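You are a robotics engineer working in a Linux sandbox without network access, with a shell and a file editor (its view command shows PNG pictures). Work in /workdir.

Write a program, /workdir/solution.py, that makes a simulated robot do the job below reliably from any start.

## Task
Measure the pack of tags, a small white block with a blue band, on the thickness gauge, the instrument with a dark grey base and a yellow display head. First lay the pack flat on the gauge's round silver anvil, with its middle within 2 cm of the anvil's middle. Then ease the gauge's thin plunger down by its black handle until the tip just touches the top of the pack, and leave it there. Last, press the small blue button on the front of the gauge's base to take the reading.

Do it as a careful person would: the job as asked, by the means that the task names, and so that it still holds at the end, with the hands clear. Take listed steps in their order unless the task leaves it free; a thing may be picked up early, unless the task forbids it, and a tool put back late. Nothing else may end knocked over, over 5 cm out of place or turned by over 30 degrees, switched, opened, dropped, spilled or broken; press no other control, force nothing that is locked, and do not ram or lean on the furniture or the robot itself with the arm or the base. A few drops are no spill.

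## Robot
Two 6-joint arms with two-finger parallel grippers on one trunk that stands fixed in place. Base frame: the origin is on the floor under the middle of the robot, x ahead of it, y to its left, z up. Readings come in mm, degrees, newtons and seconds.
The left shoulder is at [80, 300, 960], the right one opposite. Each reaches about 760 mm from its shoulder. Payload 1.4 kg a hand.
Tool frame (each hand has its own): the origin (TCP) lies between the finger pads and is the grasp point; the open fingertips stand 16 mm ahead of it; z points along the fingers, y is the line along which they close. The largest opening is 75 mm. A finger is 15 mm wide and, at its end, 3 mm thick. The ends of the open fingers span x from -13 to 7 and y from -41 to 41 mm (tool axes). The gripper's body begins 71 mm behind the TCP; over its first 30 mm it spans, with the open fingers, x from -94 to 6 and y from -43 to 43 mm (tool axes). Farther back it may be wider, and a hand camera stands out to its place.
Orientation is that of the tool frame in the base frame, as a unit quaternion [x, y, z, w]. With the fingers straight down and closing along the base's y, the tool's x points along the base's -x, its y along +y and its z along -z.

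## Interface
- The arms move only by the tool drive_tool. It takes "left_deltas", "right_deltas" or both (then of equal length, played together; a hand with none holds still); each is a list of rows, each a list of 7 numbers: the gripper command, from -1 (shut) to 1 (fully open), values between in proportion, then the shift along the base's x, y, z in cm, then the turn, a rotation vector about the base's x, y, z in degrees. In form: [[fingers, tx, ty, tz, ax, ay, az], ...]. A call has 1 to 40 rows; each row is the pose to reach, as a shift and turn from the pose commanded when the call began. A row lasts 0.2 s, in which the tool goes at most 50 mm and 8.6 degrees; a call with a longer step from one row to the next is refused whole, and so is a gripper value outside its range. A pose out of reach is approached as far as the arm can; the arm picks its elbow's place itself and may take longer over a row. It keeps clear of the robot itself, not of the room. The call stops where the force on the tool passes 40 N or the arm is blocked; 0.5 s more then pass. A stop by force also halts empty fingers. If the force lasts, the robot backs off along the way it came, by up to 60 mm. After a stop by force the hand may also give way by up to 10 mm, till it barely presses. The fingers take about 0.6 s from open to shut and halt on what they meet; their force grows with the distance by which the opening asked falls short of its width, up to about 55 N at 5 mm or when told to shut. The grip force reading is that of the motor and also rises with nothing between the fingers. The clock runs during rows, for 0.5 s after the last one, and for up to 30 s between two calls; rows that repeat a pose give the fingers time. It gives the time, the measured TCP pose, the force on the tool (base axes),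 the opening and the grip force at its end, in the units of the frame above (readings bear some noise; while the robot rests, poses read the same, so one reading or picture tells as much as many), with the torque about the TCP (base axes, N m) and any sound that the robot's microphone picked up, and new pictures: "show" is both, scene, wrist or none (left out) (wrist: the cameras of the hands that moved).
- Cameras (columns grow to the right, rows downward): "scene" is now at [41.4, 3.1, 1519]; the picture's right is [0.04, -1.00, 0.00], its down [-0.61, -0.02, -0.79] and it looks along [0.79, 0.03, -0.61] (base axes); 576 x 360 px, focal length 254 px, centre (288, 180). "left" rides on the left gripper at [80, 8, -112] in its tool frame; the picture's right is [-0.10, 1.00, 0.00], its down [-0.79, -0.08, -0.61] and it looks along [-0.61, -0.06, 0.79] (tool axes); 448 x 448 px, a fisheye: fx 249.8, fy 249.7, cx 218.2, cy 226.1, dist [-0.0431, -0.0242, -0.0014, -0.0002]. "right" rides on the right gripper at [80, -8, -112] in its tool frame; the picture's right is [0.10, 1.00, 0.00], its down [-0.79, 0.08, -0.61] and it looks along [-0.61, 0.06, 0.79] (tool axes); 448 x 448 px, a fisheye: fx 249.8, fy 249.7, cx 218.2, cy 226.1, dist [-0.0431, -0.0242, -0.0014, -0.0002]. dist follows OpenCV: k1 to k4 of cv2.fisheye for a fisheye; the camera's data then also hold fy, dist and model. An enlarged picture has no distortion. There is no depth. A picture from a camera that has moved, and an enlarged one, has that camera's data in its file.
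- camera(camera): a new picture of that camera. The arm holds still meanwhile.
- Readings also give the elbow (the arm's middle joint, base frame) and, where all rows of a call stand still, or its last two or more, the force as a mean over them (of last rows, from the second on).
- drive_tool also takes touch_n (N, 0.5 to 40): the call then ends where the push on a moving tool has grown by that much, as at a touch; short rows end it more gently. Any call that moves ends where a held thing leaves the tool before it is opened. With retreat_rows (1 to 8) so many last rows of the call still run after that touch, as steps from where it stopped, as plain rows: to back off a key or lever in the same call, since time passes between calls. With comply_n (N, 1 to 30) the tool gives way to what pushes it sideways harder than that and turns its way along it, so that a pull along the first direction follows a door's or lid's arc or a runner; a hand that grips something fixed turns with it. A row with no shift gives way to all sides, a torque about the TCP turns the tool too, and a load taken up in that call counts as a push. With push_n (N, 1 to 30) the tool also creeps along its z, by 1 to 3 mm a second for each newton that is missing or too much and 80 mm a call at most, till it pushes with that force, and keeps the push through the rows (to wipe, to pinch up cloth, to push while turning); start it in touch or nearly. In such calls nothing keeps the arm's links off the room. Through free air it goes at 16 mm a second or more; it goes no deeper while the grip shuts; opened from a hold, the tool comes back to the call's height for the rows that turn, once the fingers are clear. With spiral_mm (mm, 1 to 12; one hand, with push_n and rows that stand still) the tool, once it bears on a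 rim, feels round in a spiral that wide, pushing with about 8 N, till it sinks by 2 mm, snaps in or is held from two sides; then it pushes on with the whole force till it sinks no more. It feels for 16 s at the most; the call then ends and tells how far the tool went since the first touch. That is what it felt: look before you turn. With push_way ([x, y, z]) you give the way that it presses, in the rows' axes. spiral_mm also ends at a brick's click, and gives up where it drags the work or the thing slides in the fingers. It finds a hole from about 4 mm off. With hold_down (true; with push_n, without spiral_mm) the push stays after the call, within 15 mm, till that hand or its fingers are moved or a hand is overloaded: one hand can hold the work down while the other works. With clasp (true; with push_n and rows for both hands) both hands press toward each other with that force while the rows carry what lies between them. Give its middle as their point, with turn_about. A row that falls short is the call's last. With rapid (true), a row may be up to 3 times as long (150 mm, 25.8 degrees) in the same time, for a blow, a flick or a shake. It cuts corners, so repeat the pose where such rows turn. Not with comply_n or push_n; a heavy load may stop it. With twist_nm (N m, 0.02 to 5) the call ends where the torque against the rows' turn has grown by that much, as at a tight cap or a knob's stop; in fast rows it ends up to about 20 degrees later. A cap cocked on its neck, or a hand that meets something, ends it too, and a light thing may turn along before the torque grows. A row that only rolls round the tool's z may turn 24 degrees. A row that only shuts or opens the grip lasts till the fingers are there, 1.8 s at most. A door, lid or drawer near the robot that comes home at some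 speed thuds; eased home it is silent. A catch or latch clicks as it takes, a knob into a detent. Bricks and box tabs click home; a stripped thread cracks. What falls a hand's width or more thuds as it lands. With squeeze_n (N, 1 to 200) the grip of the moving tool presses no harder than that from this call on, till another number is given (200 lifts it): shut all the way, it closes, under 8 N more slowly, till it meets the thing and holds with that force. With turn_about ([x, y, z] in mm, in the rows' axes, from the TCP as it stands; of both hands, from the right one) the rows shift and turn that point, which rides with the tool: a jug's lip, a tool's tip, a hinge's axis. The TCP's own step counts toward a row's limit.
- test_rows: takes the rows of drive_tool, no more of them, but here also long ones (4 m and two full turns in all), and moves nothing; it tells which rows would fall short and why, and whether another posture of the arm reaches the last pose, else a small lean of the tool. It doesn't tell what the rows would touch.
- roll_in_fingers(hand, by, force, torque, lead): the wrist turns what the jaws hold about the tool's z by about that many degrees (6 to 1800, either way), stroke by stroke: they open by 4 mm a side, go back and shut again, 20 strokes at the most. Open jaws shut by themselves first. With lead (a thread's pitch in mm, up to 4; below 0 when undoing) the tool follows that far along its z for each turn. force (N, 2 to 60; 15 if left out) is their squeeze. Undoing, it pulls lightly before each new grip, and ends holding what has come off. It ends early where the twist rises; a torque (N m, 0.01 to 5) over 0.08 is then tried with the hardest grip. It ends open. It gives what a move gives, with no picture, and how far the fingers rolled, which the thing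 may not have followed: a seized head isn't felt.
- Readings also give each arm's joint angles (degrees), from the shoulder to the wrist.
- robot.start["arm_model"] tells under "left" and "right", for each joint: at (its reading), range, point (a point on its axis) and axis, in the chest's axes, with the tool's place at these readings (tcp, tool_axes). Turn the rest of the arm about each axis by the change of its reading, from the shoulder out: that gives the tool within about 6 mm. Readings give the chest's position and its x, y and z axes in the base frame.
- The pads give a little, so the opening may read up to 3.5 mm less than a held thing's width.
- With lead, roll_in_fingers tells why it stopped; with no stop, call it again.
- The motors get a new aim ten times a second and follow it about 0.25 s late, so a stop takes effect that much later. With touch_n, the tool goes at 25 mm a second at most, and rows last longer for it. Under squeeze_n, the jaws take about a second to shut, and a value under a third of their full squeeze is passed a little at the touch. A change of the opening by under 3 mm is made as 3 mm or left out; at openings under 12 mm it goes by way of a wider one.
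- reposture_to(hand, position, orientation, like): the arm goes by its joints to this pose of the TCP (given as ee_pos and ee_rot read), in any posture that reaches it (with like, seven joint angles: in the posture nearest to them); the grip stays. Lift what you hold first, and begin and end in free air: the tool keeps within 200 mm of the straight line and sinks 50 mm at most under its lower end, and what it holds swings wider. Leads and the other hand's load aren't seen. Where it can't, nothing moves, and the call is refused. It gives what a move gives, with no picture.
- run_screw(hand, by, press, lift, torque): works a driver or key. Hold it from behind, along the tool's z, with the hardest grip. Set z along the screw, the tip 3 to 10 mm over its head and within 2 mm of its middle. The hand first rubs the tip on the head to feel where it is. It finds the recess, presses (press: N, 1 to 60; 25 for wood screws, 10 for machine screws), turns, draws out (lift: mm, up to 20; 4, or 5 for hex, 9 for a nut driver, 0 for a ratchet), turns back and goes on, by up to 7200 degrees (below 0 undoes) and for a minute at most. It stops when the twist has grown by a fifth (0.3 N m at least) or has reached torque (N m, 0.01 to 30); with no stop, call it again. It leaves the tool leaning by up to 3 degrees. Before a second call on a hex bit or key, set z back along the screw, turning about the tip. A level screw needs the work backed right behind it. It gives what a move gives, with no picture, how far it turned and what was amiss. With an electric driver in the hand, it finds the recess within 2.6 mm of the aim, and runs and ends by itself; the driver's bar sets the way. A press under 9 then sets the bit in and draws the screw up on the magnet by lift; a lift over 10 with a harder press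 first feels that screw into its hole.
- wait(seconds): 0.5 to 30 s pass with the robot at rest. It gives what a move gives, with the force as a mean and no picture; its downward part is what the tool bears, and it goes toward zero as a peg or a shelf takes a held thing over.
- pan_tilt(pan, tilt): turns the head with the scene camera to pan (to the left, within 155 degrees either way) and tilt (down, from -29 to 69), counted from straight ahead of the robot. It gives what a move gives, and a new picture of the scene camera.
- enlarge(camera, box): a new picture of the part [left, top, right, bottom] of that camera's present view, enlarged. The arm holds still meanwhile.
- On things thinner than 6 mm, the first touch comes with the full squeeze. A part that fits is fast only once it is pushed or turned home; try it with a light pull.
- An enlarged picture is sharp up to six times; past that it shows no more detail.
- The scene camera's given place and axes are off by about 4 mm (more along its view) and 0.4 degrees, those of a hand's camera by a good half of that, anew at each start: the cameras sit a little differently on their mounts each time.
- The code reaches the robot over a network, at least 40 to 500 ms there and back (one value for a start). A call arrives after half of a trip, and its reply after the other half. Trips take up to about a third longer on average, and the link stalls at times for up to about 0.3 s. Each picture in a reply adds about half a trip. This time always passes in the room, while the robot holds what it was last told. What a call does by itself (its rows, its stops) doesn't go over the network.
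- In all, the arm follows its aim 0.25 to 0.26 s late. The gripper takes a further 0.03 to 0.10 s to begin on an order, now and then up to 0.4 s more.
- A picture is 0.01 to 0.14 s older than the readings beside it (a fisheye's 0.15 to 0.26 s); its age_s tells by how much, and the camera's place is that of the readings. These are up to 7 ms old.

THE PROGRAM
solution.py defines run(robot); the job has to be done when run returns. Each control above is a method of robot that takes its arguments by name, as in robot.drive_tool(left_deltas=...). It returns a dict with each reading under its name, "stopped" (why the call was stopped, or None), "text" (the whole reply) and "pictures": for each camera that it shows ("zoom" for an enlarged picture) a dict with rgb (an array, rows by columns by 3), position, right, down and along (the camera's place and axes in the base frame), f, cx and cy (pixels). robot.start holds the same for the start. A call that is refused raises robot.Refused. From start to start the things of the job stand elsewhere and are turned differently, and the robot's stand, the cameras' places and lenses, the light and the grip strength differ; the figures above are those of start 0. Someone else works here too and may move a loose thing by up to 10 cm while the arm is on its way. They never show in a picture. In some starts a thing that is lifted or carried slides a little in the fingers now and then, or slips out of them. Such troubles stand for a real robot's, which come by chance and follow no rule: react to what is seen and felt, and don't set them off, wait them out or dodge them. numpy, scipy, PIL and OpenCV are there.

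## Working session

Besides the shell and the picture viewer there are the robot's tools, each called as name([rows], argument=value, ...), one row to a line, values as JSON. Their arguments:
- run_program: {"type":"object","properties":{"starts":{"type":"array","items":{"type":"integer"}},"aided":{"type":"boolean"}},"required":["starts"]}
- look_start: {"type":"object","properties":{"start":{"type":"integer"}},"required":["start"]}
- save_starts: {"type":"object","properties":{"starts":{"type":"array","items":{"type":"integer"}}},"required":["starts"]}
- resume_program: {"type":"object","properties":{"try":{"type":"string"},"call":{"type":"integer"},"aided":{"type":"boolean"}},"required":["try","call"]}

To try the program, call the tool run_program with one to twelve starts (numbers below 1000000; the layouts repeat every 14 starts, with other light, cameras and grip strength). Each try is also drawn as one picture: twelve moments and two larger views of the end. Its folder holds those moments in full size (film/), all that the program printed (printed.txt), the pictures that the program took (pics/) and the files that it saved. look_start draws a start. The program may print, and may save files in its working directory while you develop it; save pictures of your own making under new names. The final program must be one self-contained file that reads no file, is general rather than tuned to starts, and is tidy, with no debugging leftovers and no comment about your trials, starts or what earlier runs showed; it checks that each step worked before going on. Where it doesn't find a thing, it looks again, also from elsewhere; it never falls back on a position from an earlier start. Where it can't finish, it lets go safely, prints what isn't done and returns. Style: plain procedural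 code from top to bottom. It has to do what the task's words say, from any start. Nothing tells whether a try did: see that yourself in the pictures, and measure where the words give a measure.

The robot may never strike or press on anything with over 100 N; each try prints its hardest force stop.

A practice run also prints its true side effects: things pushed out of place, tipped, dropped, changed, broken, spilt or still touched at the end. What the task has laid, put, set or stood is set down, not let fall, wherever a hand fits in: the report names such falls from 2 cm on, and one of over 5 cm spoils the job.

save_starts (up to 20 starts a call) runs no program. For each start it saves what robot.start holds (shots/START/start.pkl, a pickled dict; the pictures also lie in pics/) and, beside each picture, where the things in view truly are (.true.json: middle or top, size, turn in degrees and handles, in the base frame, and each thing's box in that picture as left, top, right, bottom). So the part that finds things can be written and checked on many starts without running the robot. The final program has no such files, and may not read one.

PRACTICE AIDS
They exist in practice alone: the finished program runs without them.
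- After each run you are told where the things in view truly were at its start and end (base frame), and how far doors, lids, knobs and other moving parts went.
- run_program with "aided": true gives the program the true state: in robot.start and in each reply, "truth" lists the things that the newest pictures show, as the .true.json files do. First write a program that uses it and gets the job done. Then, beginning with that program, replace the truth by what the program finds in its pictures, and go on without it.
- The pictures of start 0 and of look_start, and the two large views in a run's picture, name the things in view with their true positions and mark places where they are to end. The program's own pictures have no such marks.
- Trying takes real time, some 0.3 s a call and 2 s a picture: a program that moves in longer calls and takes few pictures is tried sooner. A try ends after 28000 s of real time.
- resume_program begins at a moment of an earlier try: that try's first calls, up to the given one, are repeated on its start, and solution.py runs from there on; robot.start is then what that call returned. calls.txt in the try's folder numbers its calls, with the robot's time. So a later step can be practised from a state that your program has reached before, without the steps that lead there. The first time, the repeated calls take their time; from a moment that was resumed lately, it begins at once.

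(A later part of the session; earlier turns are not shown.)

View /workdir/all.png

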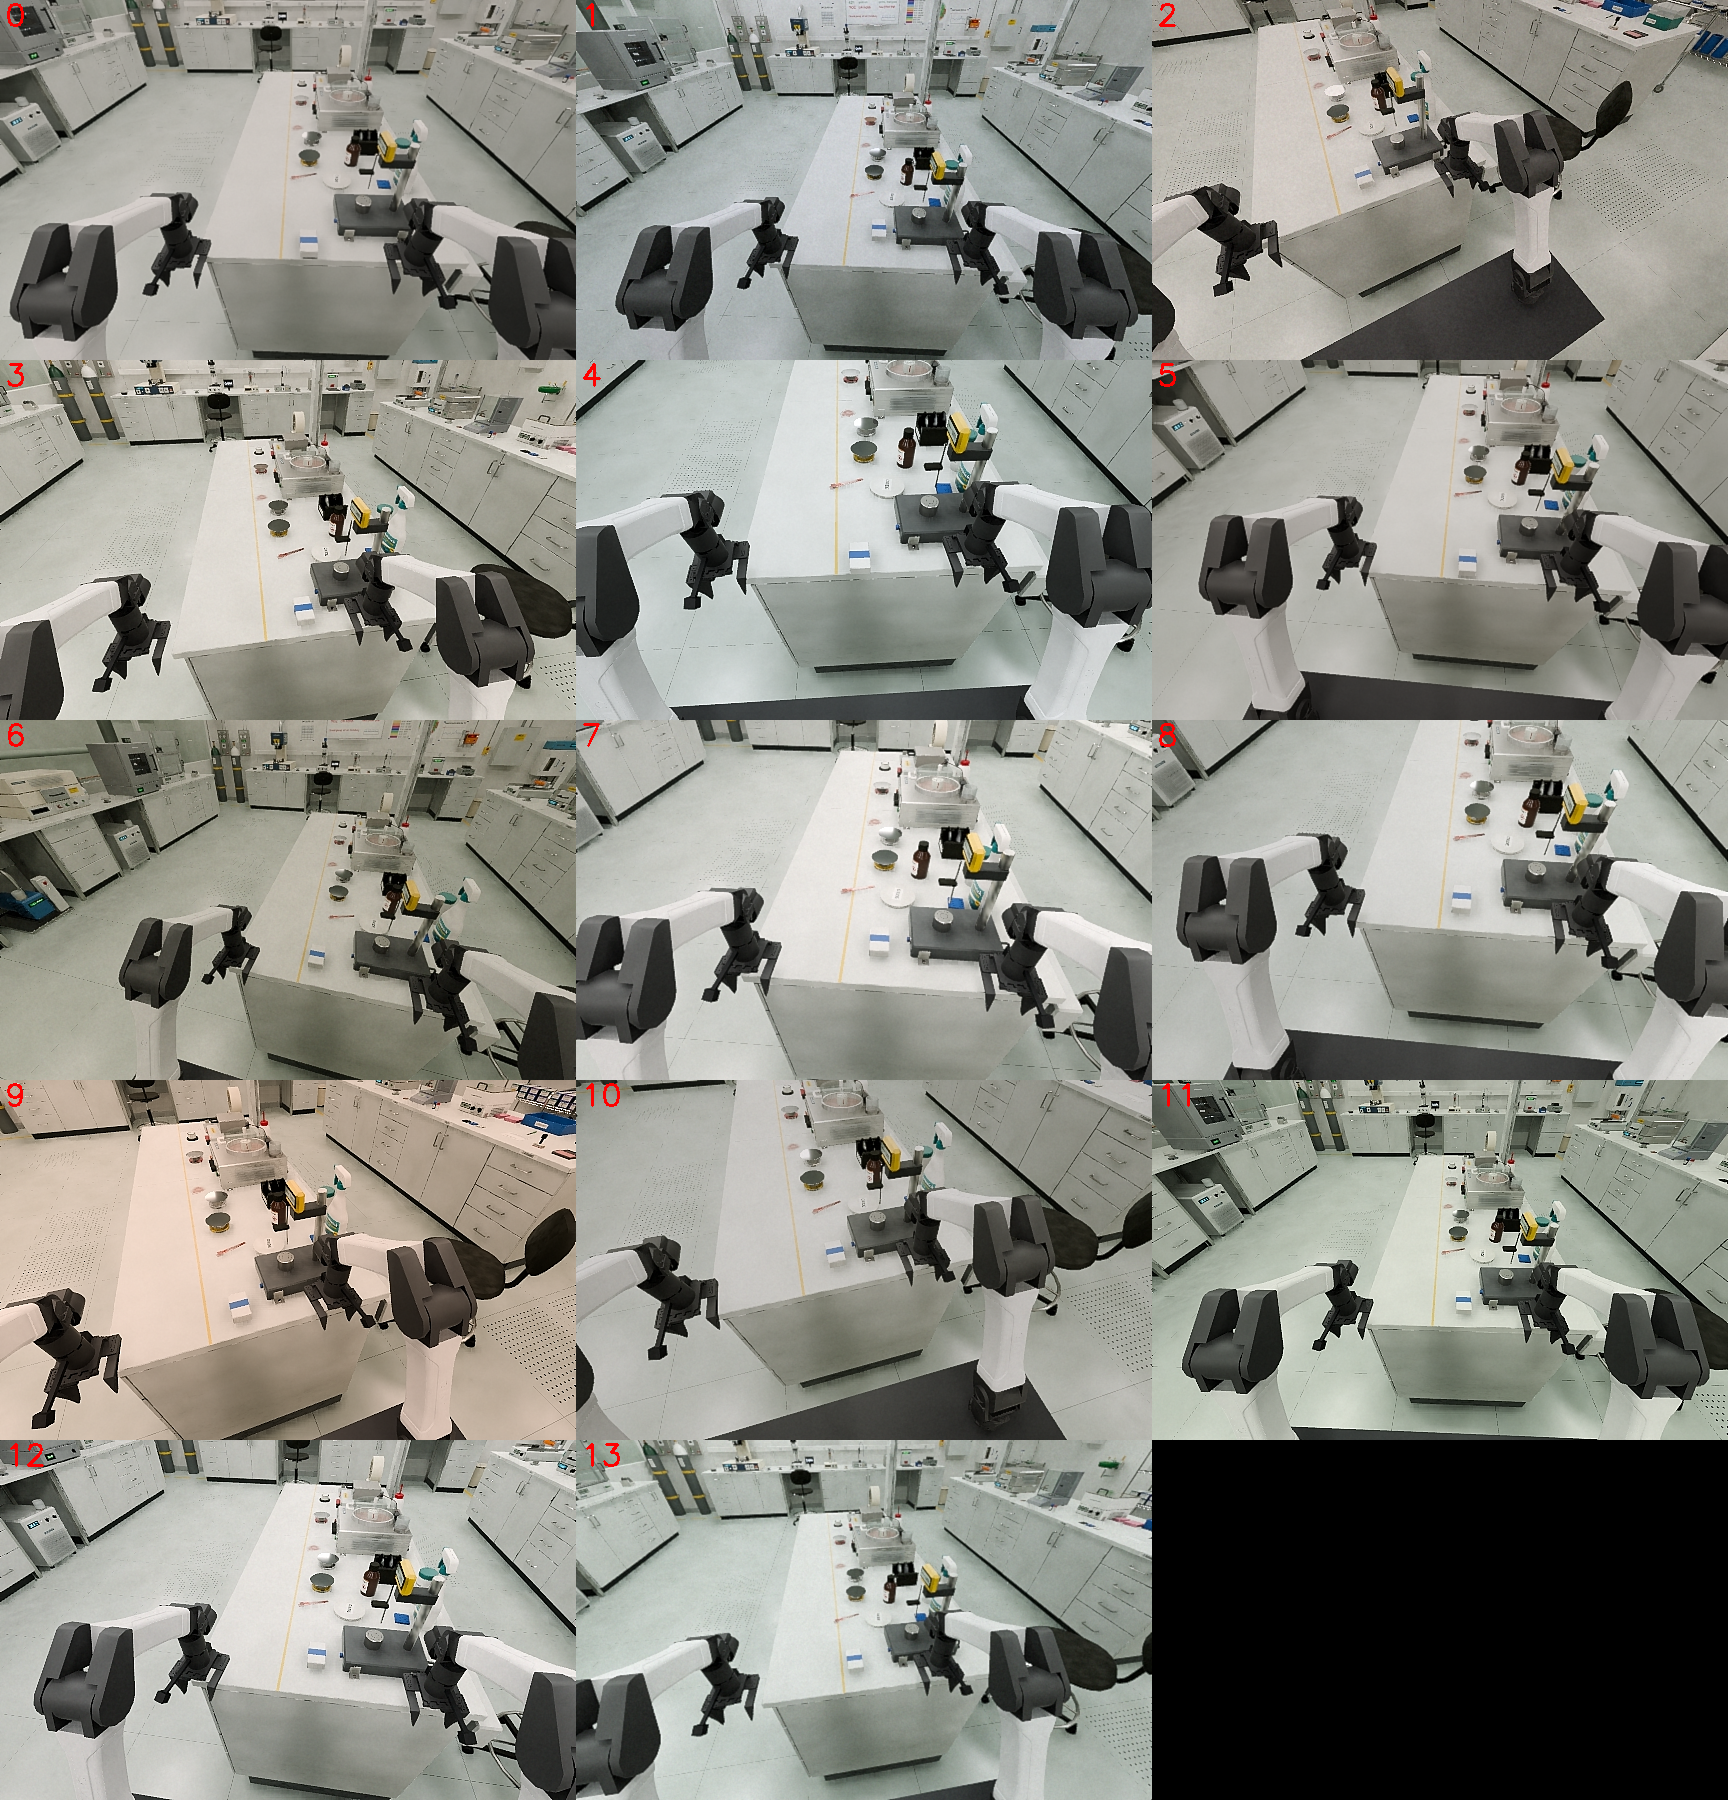

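```bash
cd /workdir; cat > solution.py <<'EOF'
import numpy as np
def proj(p,P):
    d=np.array(P)-p['position']
    return np.array([p['cx']+p['f']*d@p['right']/(d@p['along']),p['cy']+p['f']*d@p['down']/(d@p['along'])])
def run(robot):
    s=robot.start
    print(s['truth'])
    T={t['name']:t for t in s['truth']} if isinstance(s['truth'],list) else s['truth']
    a=np.array(T['thickness gauge anvil']['top'])
    p=s['pictures']['scene']
    for P,h in [(a+[0,0,60],70),(a+[0,0,120],32),(a+[0,30,-20],40),(T['blank tag pack']['centre'],30)]:
        u,v=proj(p,P)
        r=robot.enlarge(camera='scene',box=[int(u-h),int(v-h),int(u+h),int(v+h)])
        print(r['text'])
        print({k:(v if k!='rgb' else v.shape) for k,v in r['pictures']['zoom'].items()})
EOF
```

```text
(no output)
```

run_program(starts=[7], aided=true)

```text
start 7: the program ran to its end; ended at 3 s after 4 calls; force stops 0; side effects: none; picture: runs/002_start7/film.png
truly, at the start (base frame, mm): blank tag pack middle [580.0, -4.0, 875.0], turned -180.0 degrees; thickness gauge anvil top [620.0, -175.0, 950.0], turned 90.0 degrees; thickness gauge plunger middle [620.0, -166.0, 1066.0], slid to 0.1 (shut 0.0, open 50.0); thickness gauge read button middle [580.0, -83.0, 891.0], slid to -0.0 (shut 0.0, open 3.0); tool unit top drawer middle [700.0, 139.0, 728.0], slid to 0.0 (shut 0.0, open 408.0); chip tray middle [770.0, -248.0, 864.0], turned 175.0 degrees; spray bottle middle [773.0, -319.0, 996.0], turned 180.0 degrees
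truly, at the end (base frame, mm): blank tag pack middle [580.0, -4.0, 875.0], turned -180.0 degrees; thickness gauge anvil top [620.0, -175.0, 950.0], turned 90.0 degrees; thickness gauge plunger middle [620.0, -166.0, 1066.0], slid to 0.1 (shut 0.0, open 50.0); thickness gauge read button middle [580.0, -83.0, 891.0], slid to -0.0 (shut 0.0, open 3.0); tool unit top drawer middle [700.0, 139.0, 728.0], slid to 0.0 (shut 0.0, open 408.0); chip tray middle [770.0, -248.0, 864.0], turned 175.0 degrees; spray bottle middle [773.0, -319.0, 996.0], turned 180.0 degrees
truly, parts that move: thickness gauge plunger slides from 0 (shut) to 50 (open) mm: 0.1 at the start, 0.1 to 0.1 on the way, 0.1 at the end; thickness gauge read button slides from 0 (shut) to 3 (open) mm: -0 at the start, -0 to -0 on the way, -0 at the end; tool unit top drawer slides from 0 (shut) to 408 (open) mm: 0 at the start, 0 to 0 on the way, 0 at the end
[{'name': 'blank tag pack', 'centre': [580.0, -4.0, 875.0], 'size': [86.0, 54.0, 30.0], 'yaw': -180.0, 'tilt': 0, 'foot_top_z': [860.0, 890.0]}, {'name': 'thickness gauge anvil', 'top': [620.0, -175.0, 950.0], 'size': [52.0, 52.0], 'yaw': 90.0}, {'name': 'thickness gauge plunger', 'centre': [620.0, -166.0, 1066.0], 'handles': [[620.0, -155.0, 1066.0]], 'moves': 'slides', 'axis': [0.0, 0.0, -1.0], 'now': 0.1, 'shut_open': [0.0, 50.0]}, {'name': 'thickness gauge read button', 'centre': [580.0, -83.0, 891.0], 'handles': [[580.0, -79.0, 891.0]], 'moves': 'slides', 'axis': [0.0, -1.0, 0.0], 'now': -0.0, 'shut_open': [0.0, 3.0]}, {'name': 'tool unit top drawer', 'centre': [700.0, 139.0, 728.0], 'handles': [[700.0, 364.0, 753.0]], 'moves': 'slides', 'axis': [0.0, 1.0, 0.0], 'now': 0.0, 'shut_open': [0.0, 408.0]}, {'name': 'chip tray', 'centre': [770.0, -248.0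, 864.0], 'size': [51.0, 51.0, 8.0], 'yaw': 175.0, 'tilt': 0, 'foot_top_z': [860.0, 868.0]}, {'name': 'spray bottle', 'centre': [773.0, -319.0, 996.0], 'size': [111.0, 58.0, 270.0], 'yaw': 180.0, 'tilt': 1, 'foot_top_z': [859.0, 1132.0]}]
2.57 times; it has an f, cx and cy of its own
{'position': array([  38.1,    6.4, 1512. ]), 'right': array([ 0.0753, -0.9972,  0.    ]), 'down': array([-0.6719, -0.0507, -0.7389]), 'along': array([ 0.7368,  0.0556, -0.6738]), 'f': 759.6, 'cx': 64.3, 'cy': 192.9, 'age_s': 0.107, 'rgb': (360, 576, 3)}
5.62 times; it has an f, cx and cy of its own
{'position': array([  38.1,    6.4, 1512. ]), 'right': array([ 0.0753, -0.9972,  0.    ]), 'down': array([-0.6719, -0.0507, -0.7389]), 'along': array([ 0.7368,  0.0556, -0.6738]), 'f': 1661.5, 'cx': -229.5, 'cy': 309.4, 'age_s': 0.099, 'rgb': (360, 576, 3)}
4.50 times; it has an f, cx and cy of its own
{'position': array([  38.1,    6.4, 1512. ]), 'right': array([ 0.0753, -0.9972,  0.    ]), 'down': array([-0.6719, -0.0507, -0.7389]), 'along': array([ 0.7368,  0.0556, -0.6738]), 'f': 1329.2, 'cx': -27.0, 'cy': 108.0, 'age_s': 0.115, 'rgb': (360, 576, 3)}
6.00 times; it has an f, cx and cy of its own
{'position': array([  38.1,    6.4, 1512. ]), 'right': array([ 0.0753, -0.9972,  0.    ]), 'down': array([-0.6719, -0.0507, -0.7389]), 'along': array([ 0.7368,  0.0556, -0.6738]), 'f': 1772.3, 'cx': 180.0, 'cy': -48.0, 'age_s': 0.098, 'rgb': (360, 576, 3)}
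```

```bash
cd /workdir; ls -R runs/002_start7; cat runs/002_start7/calls.txt; cat > mont.py <<'EOF'
import sys,cv2,numpy as np
def mont(files,out,cols=2,scale=1.0):
    ims=[cv2.imread(f) if isinstance(f,str) else f for f in files]
    ims=[cv2.resize(i,None,fx=scale,fy=scale,interpolation=cv2.INTER_CUBIC if scale>1 else cv2.INTER_AREA) if scale!=1 else i for i in ims]
    h=max(i.shape[0] for i in ims); w=max(i.shape[1] for i in ims)
    rows=(len(ims)+cols-1)//cols
    g=np.zeros((rows*h,cols*w,3),np.uint8)
    for k,i in enumerate(ims):
        r,c=divmod(k,cols); g[r*h:r*h+i.shape[0],c*w:c*w+i.shape[1]]=i
    cv2.imwrite(out,g)
if __name__=='__main__':
    mont(sys.argv[4:],sys.argv[1],int(sys.argv[2]),float(sys.argv[3]))
EOF
python3 mont.py m.png 2 1.5 runs/002_start7/pics/*zoom*.png
```

```text
runs/002_start7:
calls.txt
film
film.png
pics
printed.txt
solution.py

runs/002_start7/film:
00_0s.png
01_0s.png
02_0s.png
03_0s.png
04_0s.png
05_0s.png
06_3s.png
07_3s.png
08_3s.png
09_3s.png
10_3s.png
11_3s.png

runs/002_start7/pics:
000_left.json
000_left.png
000_right.json
000_right.png
000_scene.json
000_scene.png
001_zoom.json
001_zoom.png
002_zoom.json
002_zoom.png
003_zoom.json
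003_zoom.png
004_zoom.json
004_zoom.png
1 0.3 s enlarge
2 1.1 s enlarge
3 2.0 s enlarge
4 2.8 s enlarge
```

View /workdir/m.png

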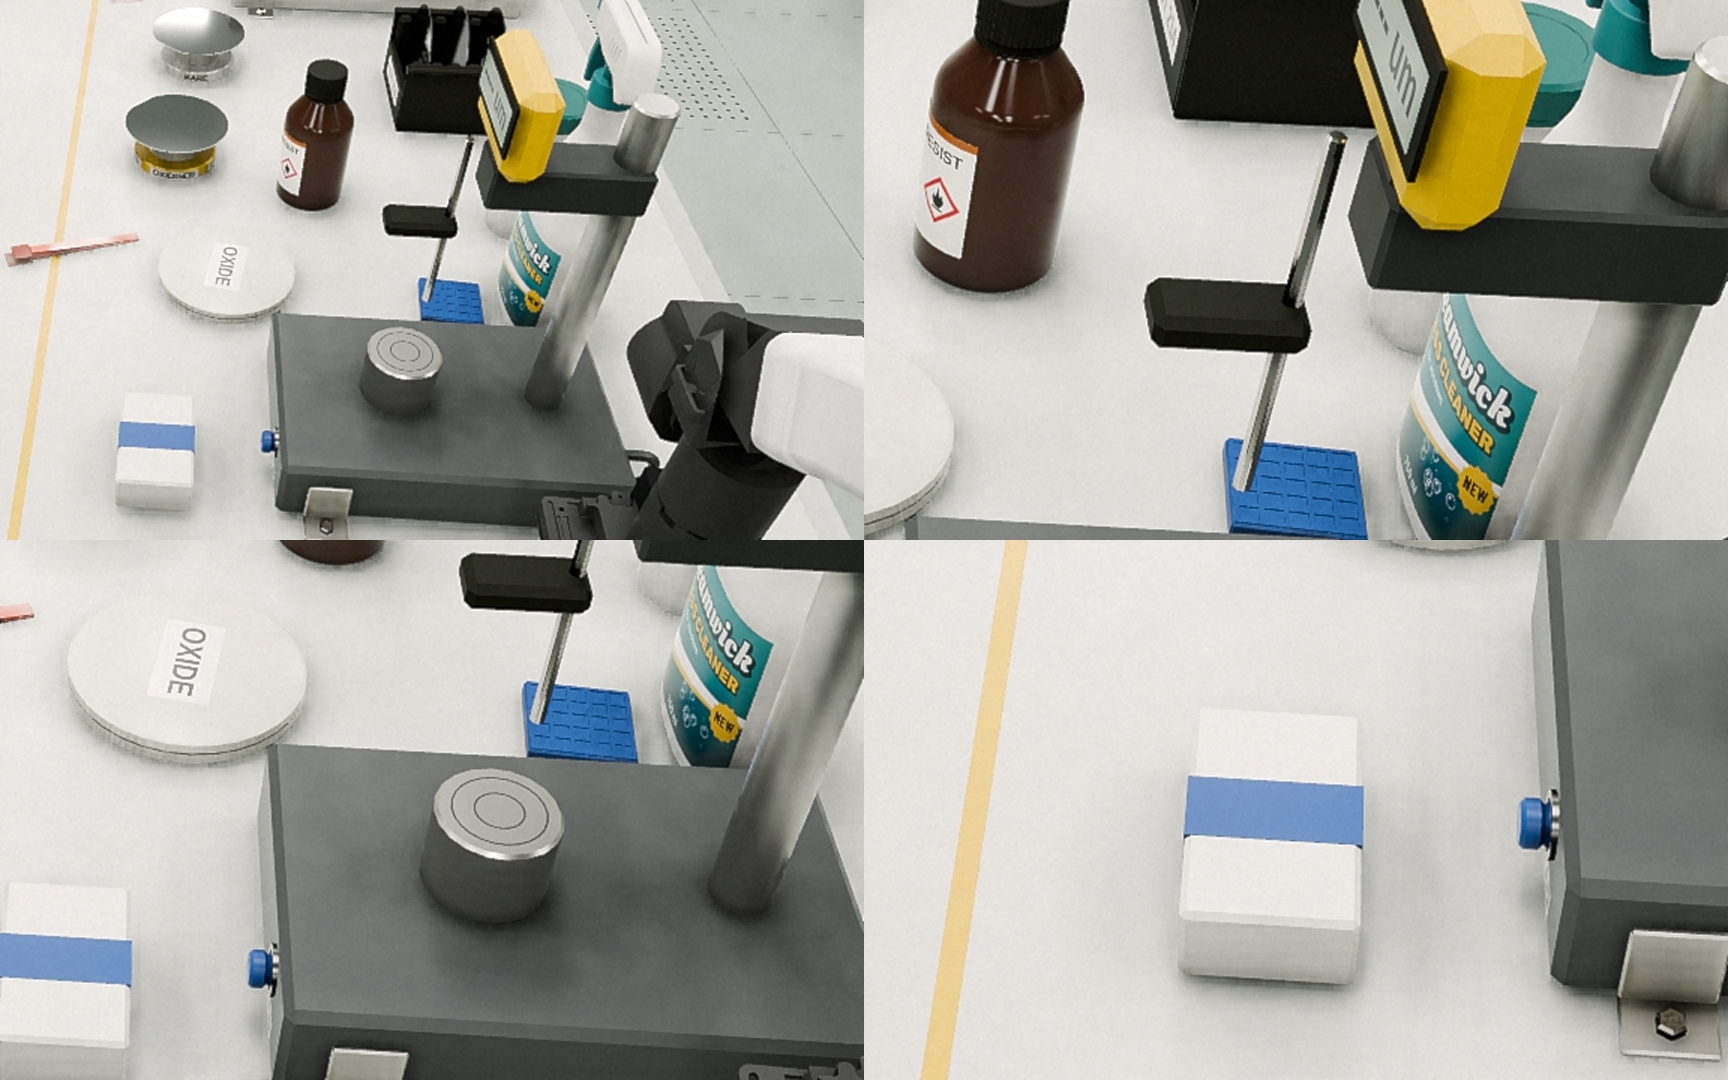

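```bash
cd /workdir; cat > lib0.py <<'EOF'
import numpy as np, pickle
from scipy.spatial.transform import Rotation as Rot
def proj(p,P):
    d=np.array(P)-p['position']
    return np.array([p['cx']+p['f']*d@p['right']/(d@p['along']),p['cy']+p['f']*d@p['down']/(d@p['along'])])
def pose(r,hand): return np.array(r[hand+'_ee_pos'],float), Rot.from_quat(r[hand+'_ee_rot'])
def trot(yaw,tilt,roll=0): return Rot.from_euler('z',yaw,degrees=True)*Rot.from_euler('y',-tilt,degrees=True)*Rot.from_quat([0,1,0,0])*Rot.from_euler('z',roll,degrees=True)
LOG=[]
class S: pass
st=S()
def rec(tag,r):
    LOG.append((tag,r)); 
    if 'time' in r: st.r=r
    return r
def move(robot,hand,p,R,grip=1,speed=30,show=None,hold=1,**kw):
    p0,R0=pose(st.r,hand)
    d=np.array(p)-p0; w=(R*R0.inv()).as_rotvec(degrees=True)
    n=int(max(1,np.ceil(np.linalg.norm(d)/speed),np.ceil(np.linalg.norm(w)/7)))
    rows=[[grip,*(d*k/n/10),*(w*k/n)] for k in list(range(1,n+1))+[n]*hold]
    if show: kw['show']=show
    r=rec('move',robot.drive_tool(**{hand+'_deltas':rows},**kw))
    p1,R1=pose(r,hand)
    print(hand,'to',np.round(p,1),'err',np.round(p1-p,1),np.round((R1*R.inv()).as_rotvec(degrees=True),1),'F',r[hand+'_wrist_force'],'q',r[hand+'_joint angles'],'w',r[hand+'_grip_width'],r['stopped'],r['time'])
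    return r
def save(): pickle.dump(LOG,open('log.pkl','wb'))
EOF
cat lib0.py > solution.py; cat >> solution.py <<'EOF'
def run(robot):
    s=rec('start',robot.start)
    T={t['name']:t for t in s['truth']}
    a=np.array(T['thickness gauge anvil']['top'])
    move(robot,'left',[400,300,1000],trot(0,0))
    r=move(robot,'right',[400,-200,1000],trot(0,0))
    print(r['text'])
    r=move(robot,'left',[400,50,1060],trot(-90,40),show='both')
    rec('z',robot.enlarge(camera='left',box=[120,120,330,330]))
    r=move(robot,'right',[400,-200,1000],trot(0,0),grip=-1,hold=4,show='wrist')
    rec('z',robot.enlarge(camera='left',box=[120,120,330,330]))
    r=move(robot,'right',[400,-200,1000],trot(0,45),grip=1,hold=4,show='both')
    rec('z',robot.enlarge(camera='left',box=[120,120,330,330]))
    r=move(robot,'left',a+[0,230,70],trot(-90,40),show='both')
    rec('z',robot.enlarge(camera='left',box=[150,120,290,330]))
    r=move(robot,'right',a+[-120,0,50],trot(0,45),show='both')
    rec('z',robot.enlarge(camera='right',box=[120,120,330,330]))
    save()
EOF
```

```text
(no output)
```

run_program(starts=[7], aided=true)

```text
start 7: the program ran to its end; ended at 24 s after 12 calls; force stops 0; side effects: none; picture: runs/003_start7/film.png
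truly, at the start (base frame, mm): blank tag pack middle [580.0, -4.0, 875.0], turned -180.0 degrees; thickness gauge anvil top [620.0, -175.0, 950.0], turned 90.0 degrees; thickness gauge plunger middle [620.0, -166.0, 1066.0], slid to 0.1 (shut 0.0, open 50.0); thickness gauge read button middle [580.0, -83.0, 891.0], slid to -0.0 (shut 0.0, open 3.0); tool unit top drawer middle [700.0, 139.0, 728.0], slid to 0.0 (shut 0.0, open 408.0); chip tray middle [770.0, -248.0, 864.0], turned 175.0 degrees; spray bottle middle [773.0, -319.0, 996.0], turned 180.0 degrees
truly, at the end (base frame, mm): blank tag pack middle [580.0, -4.0, 875.0], turned -180.0 degrees; thickness gauge anvil top [620.0, -175.0, 950.0], turned 90.0 degrees; thickness gauge plunger middle [620.0, -166.0, 1066.0], slid to 0.1 (shut 0.0, open 50.0); thickness gauge read button middle [580.0, -83.0, 891.0], slid to -0.0 (shut 0.0, open 3.0); spray bottle middle [773.0, -319.0, 996.0], turned 180.0 degrees; chip tray middle [770.0, -248.0, 864.0], turned 175.0 degrees; wafer carrier middle [790.0, -58.0, 867.0], turned 170.0 degrees; second spray bottle trigger middle [811.0, -320.0, 1085.0], turned to -0.0 degrees (shut 0.0, open 20.0); wafer tweezers middle [820.0, 78.0, 864.0], turned 110.0 degrees; tool unit top drawer middle [700.0, 139.0, 728.0], slid to 0.0 (shut 0.0, open 408.0); lid middle [920.0, -138.0, 986.0], turned 180.0 degrees; swab tub middle [890.0, -328.0, 929.0], turned 180.0 degrees; photoresist bottle middle [920.0, -138.0, 926.0], turned 180.0 degrees
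truly, parts that move: thickness gauge plunger slides from 0 (shut) to 50 (open) mm: 0.1 at the start, 0.1 to 0.1 on the way, 0.1 at the end; thickness gauge read button slides from 0 (shut) to 3 (open) mm: -0 at the start, -0 to -0 on the way, -0 at the end; tool unit top drawer slides from 0 (shut) to 408 (open) mm: 0 at the start, 0 to 0 on the way, 0 at the end; second spray bottle trigger turns from 0 (shut) to 20 (open) degrees: -0 at the start, -0 to -0 on the way, -0 at the end
left to [ 400  300 1000] err [-0.8  0.1 -3.3] [ 0.3  0.1 -0.2] F [-3.3, -1.1, -1.0] q [0.1, 25.7, 0.0, 69.2, 85.2, 90.3, -0.1] w 75.0 None 1.9
right to [ 400 -200 1000] err [-0.2 -1.4  0.8] [ 0.  -0.1  0.1] F [-5.4, -1.4, -3.0] q [14.4, 29.2, 0.0, 62.9, 87.7, 90.0, 14.3] w 75.0 None 4.3
time: 4.3
left_ee_pos: [399.3, 300.1, 996.8]
left_ee_rot: [0.002, 1.0, 0.003, -0.001]
left_wrist_force: [-1.3, 0.3, -1.9]
left_wrist_torque: [0.03, 0.0, -0.02]
left_grip_width: 75.0
left_grasp_force: 0.1
left_joint angles: [0.1, 25.7, 0.0, 69.2, 85.2, 90.3, -0.1]
left_elbow: [195.1, 300.0, 1197.9]
right_ee_pos: [399.8, -201.4, 1000.8]
right_ee_rot: [-0.001, 1.0, 0.0, 0.001]
right_wrist_force: [-5.4, -1.4, -3.0]
right_wrist_torque: [-0.01, -0.03, -0.02]
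right_grip_width: 75.0
right_grasp_force: 0.0
right_joint angles: [14.4, 29.2, 0.0, 62.9, 87.7, 90.0, 14.3]
right_elbow: [203.9, -263.2, 1190.3]
right joints allow a turn about the tool's z of: [100.0, -140.0]
chest position: [-0.0, 0.0, 959.9]
chest axes: [[1.0, 0.0, 0.0], [0.0, 1.0, 0.0], [0.0, 0.0, 1.0]]
head pan, tilt: [4.3, 42.4]
left to [ 400   50 1060] err [1.3 1.7 3.4] [-0.  -0.2  0.5] F [-3.6, 1.5, -2.6] q [27.2, 21.7, 0.0, 63.0, 74.0, 55.3, -55.7] w 75.0 None 8.4
right to [ 400 -200 1000] err [ 0.2 -0.5  0.9] [ 0.  -0.2 -0.2] F [-4.0, -1.0, -1.4] q [14.5, 29.2, 0.0, 62.9, 87.7, 90.0, 14.7] w 0.0 None 11.7
right to [ 400 -200 1000] err [ 0.2  1.5 -1.5] [ 0.1  1.2 -0.3] F [2.4, 0.1, 2.8] q [21.5, -9.7, 0.0, 117.2, 30.9, 104.8, 16.2] w 74.5 None 16.1
left to [ 620.   55. 1020.] err [-148.7   -3.4   30.6] [-0.  -0.3  0.2] F [-8.9, 2.2, -5.1] q [23.1, 44.7, 0.0, 28.3, 88.4, 53.9, -60.8] w 75.0 None 19.2
right to [ 500. -175. 1000.] err [-3.8  1.7  0.8] [-0.4 -0.6  0.1] F [-6.1, -1.4, -2.0] q [20.1, 10.5, 0.0, 97.2, 28.5, 104.4, 14.0] w 74.5 None 22.7
```

```bash
cd /workdir; ls runs/003_start7 runs/003_start7/pics | grep -v json; P=runs/003_start7/pics; python3 mont.py m.png 3 1.3 $P/*zoom.png
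```

```text
runs/003_start7:
calls.txt
film
film.png
log.pkl
pics
printed.txt
solution.py

runs/003_start7/pics:
000_left.png
000_right.png
000_scene.png
003_left.png
003_scene.png
004_zoom.png
005_right.png
006_zoom.png
007_right.png
007_scene.png
008_zoom.png
009_left.png
009_scene.png
010_zoom.png
011_right.png
011_scene.png
012_zoom.png
```

View /workdir/m.png

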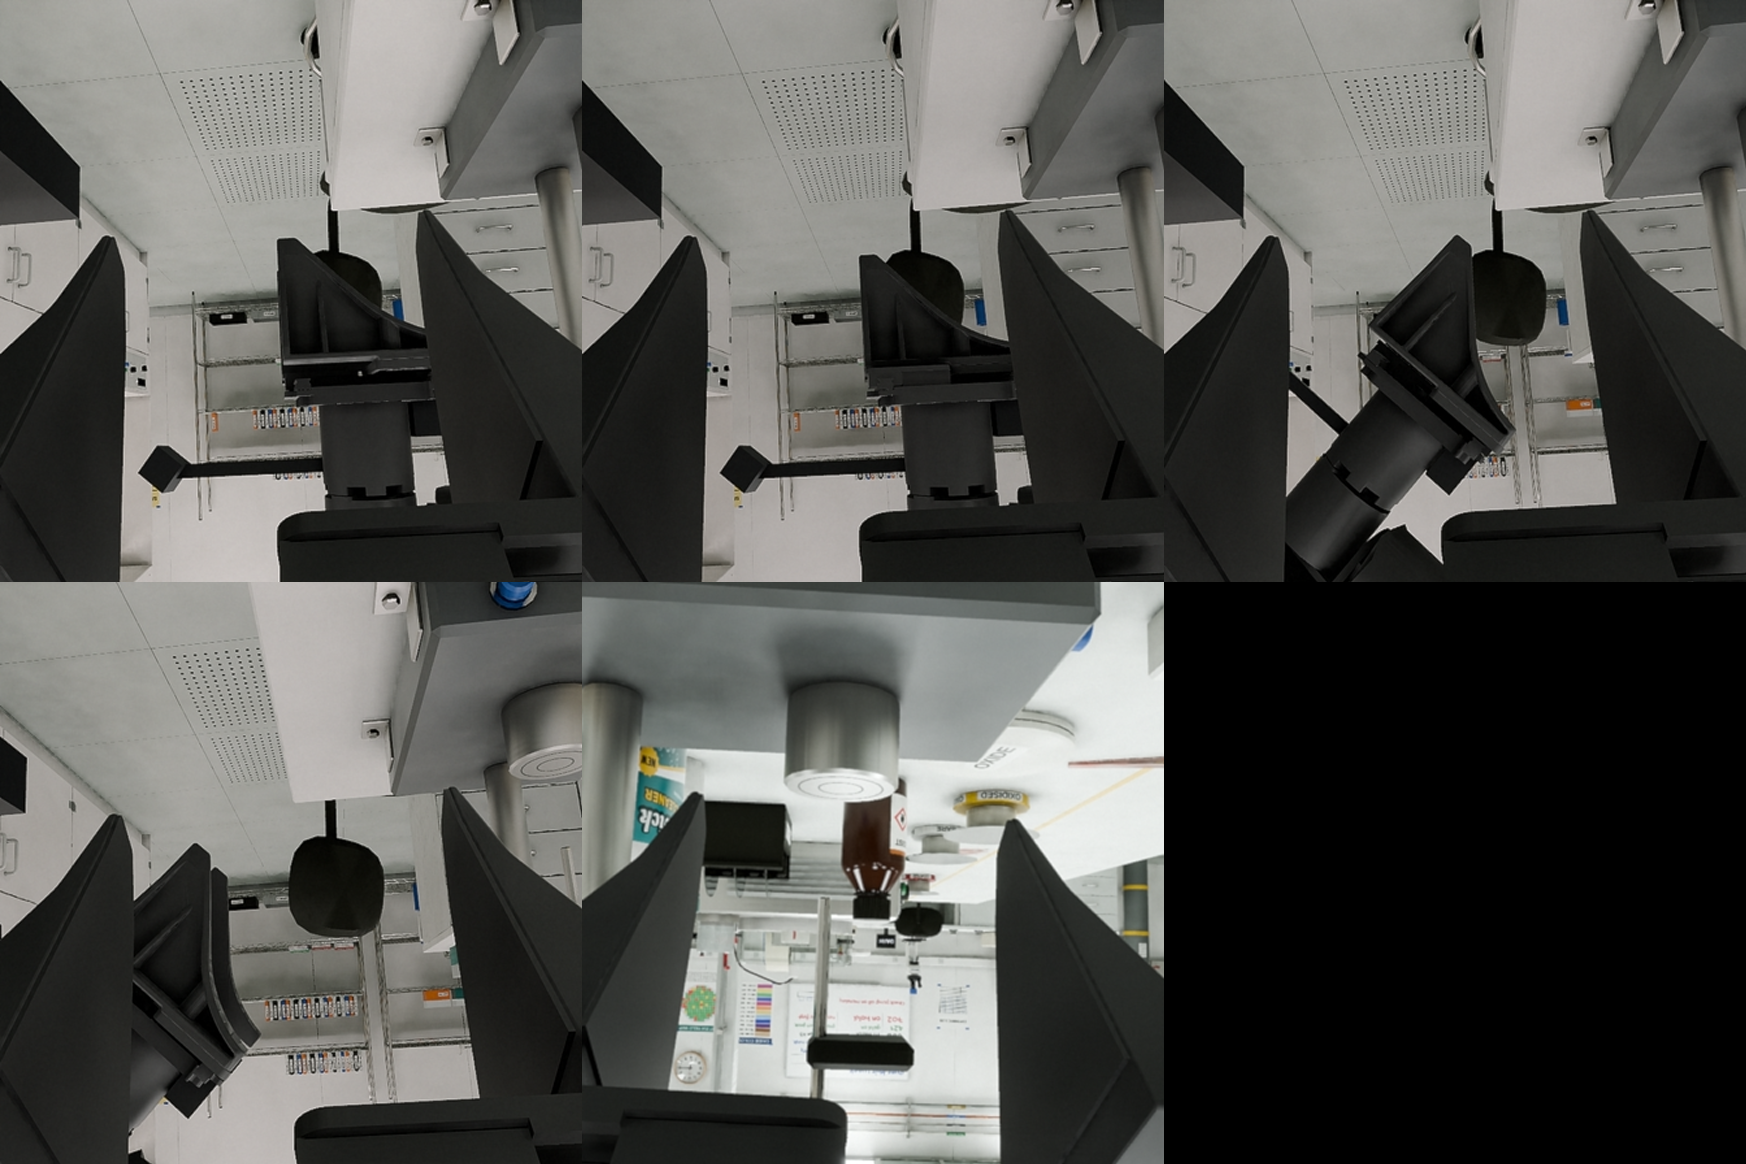

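View /workdir/runs/003_start7/film.png

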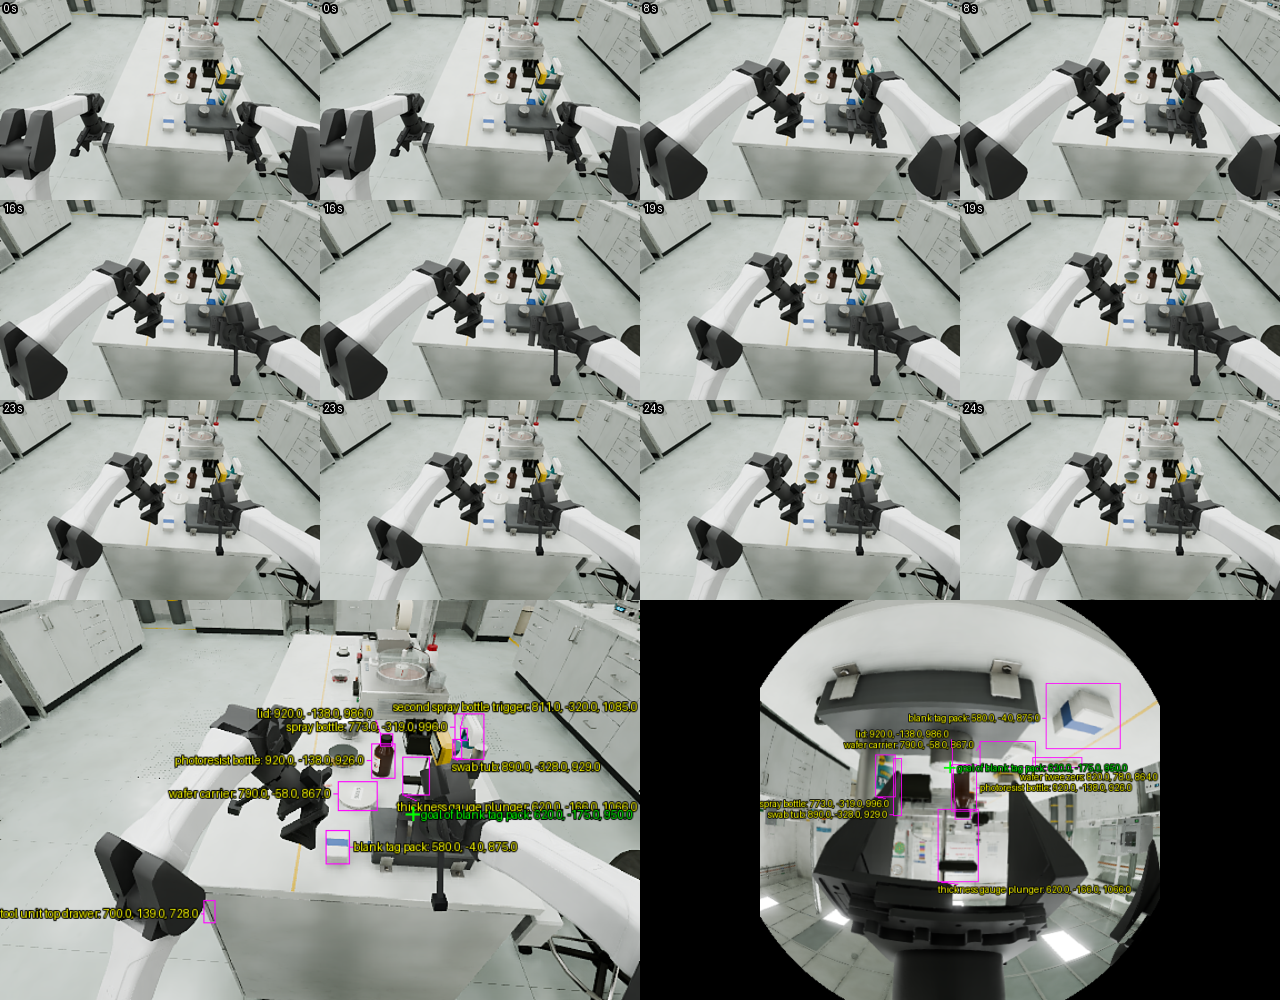

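```bash
cd /workdir; cat > viz.py <<'EOF'
import cv2,numpy as np,json
def load(f):
    p=json.load(open(f.replace('.png','.json')))
    p={k:(np.array(v) if isinstance(v,list) else v) for k,v in p.items()}
    p['rgb']=cv2.imread(f)[...,::-1].copy(); return p
def gridview(f,out,box=None,s=3,step=20):
    im=cv2.imread(f) if isinstance(f,str) else f
    if box is None: box=(0,0,im.shape[1],im.shape[0])
    x0,y0,x1,y1=box
    im=cv2.resize(im[y0:y1,x0:x1],None,fx=s,fy=s,interpolation=cv2.INTER_CUBIC)
    for x in range((x0//step+1)*step,x1,step):
        cv2.line(im,(int((x-x0)*s),0),(int((x-x0)*s),8),(0,0,255),1); cv2.putText(im,str(x),(int((x-x0)*s)-10,20),0,.35,(0,0,255),1)
    for y in range((y0//step+1)*step,y1,step):
        cv2.line(im,(0,int((y-y0)*s)),(8,int((y-y0)*s)),(0,0,255),1); cv2.putText(im,str(y),(10,int((y-y0)*s)+4),0,.35,(0,0,255),1)
    if out: cv2.imwrite(out,im)
    return im
EOF
python3 -c "
from viz import *
gridview('runs/002_start7/pics/001_zoom.png','a.png',(60,0,480,360),4)
gridview('runs/003_start7/pics/012_zoom.png','b.png',None,3)
"; cat runs/003_start7/pics/012_zoom.json;  cat runs/003_start7/pics/011_right.json
```

```text
{"position": [360.5, -182.4, 1022.7], "right": [-0.0687, 0.9947, -0.0755], "down": [0.1136, 0.083, 0.99], "along": [0.9912, 0.0594, -0.1187], "f": 451.3, "cx": 206.9, "cy": 226.6, "age_s": 0.184}{"position": [360.5, -182.4, 1022.6], "right": [-0.069, 0.9947, -0.0755], "down": [0.1139, 0.083, 0.99], "along": [0.9911, 0.0597, -0.1191], "f": 249.8, "cx": 218.2, "cy": 226.1, "fy": 249.7, "dist": [-0.0431, -0.0242, -0.0014, -0.0002], "model": "fisheye", "age_s": 0.181}
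```

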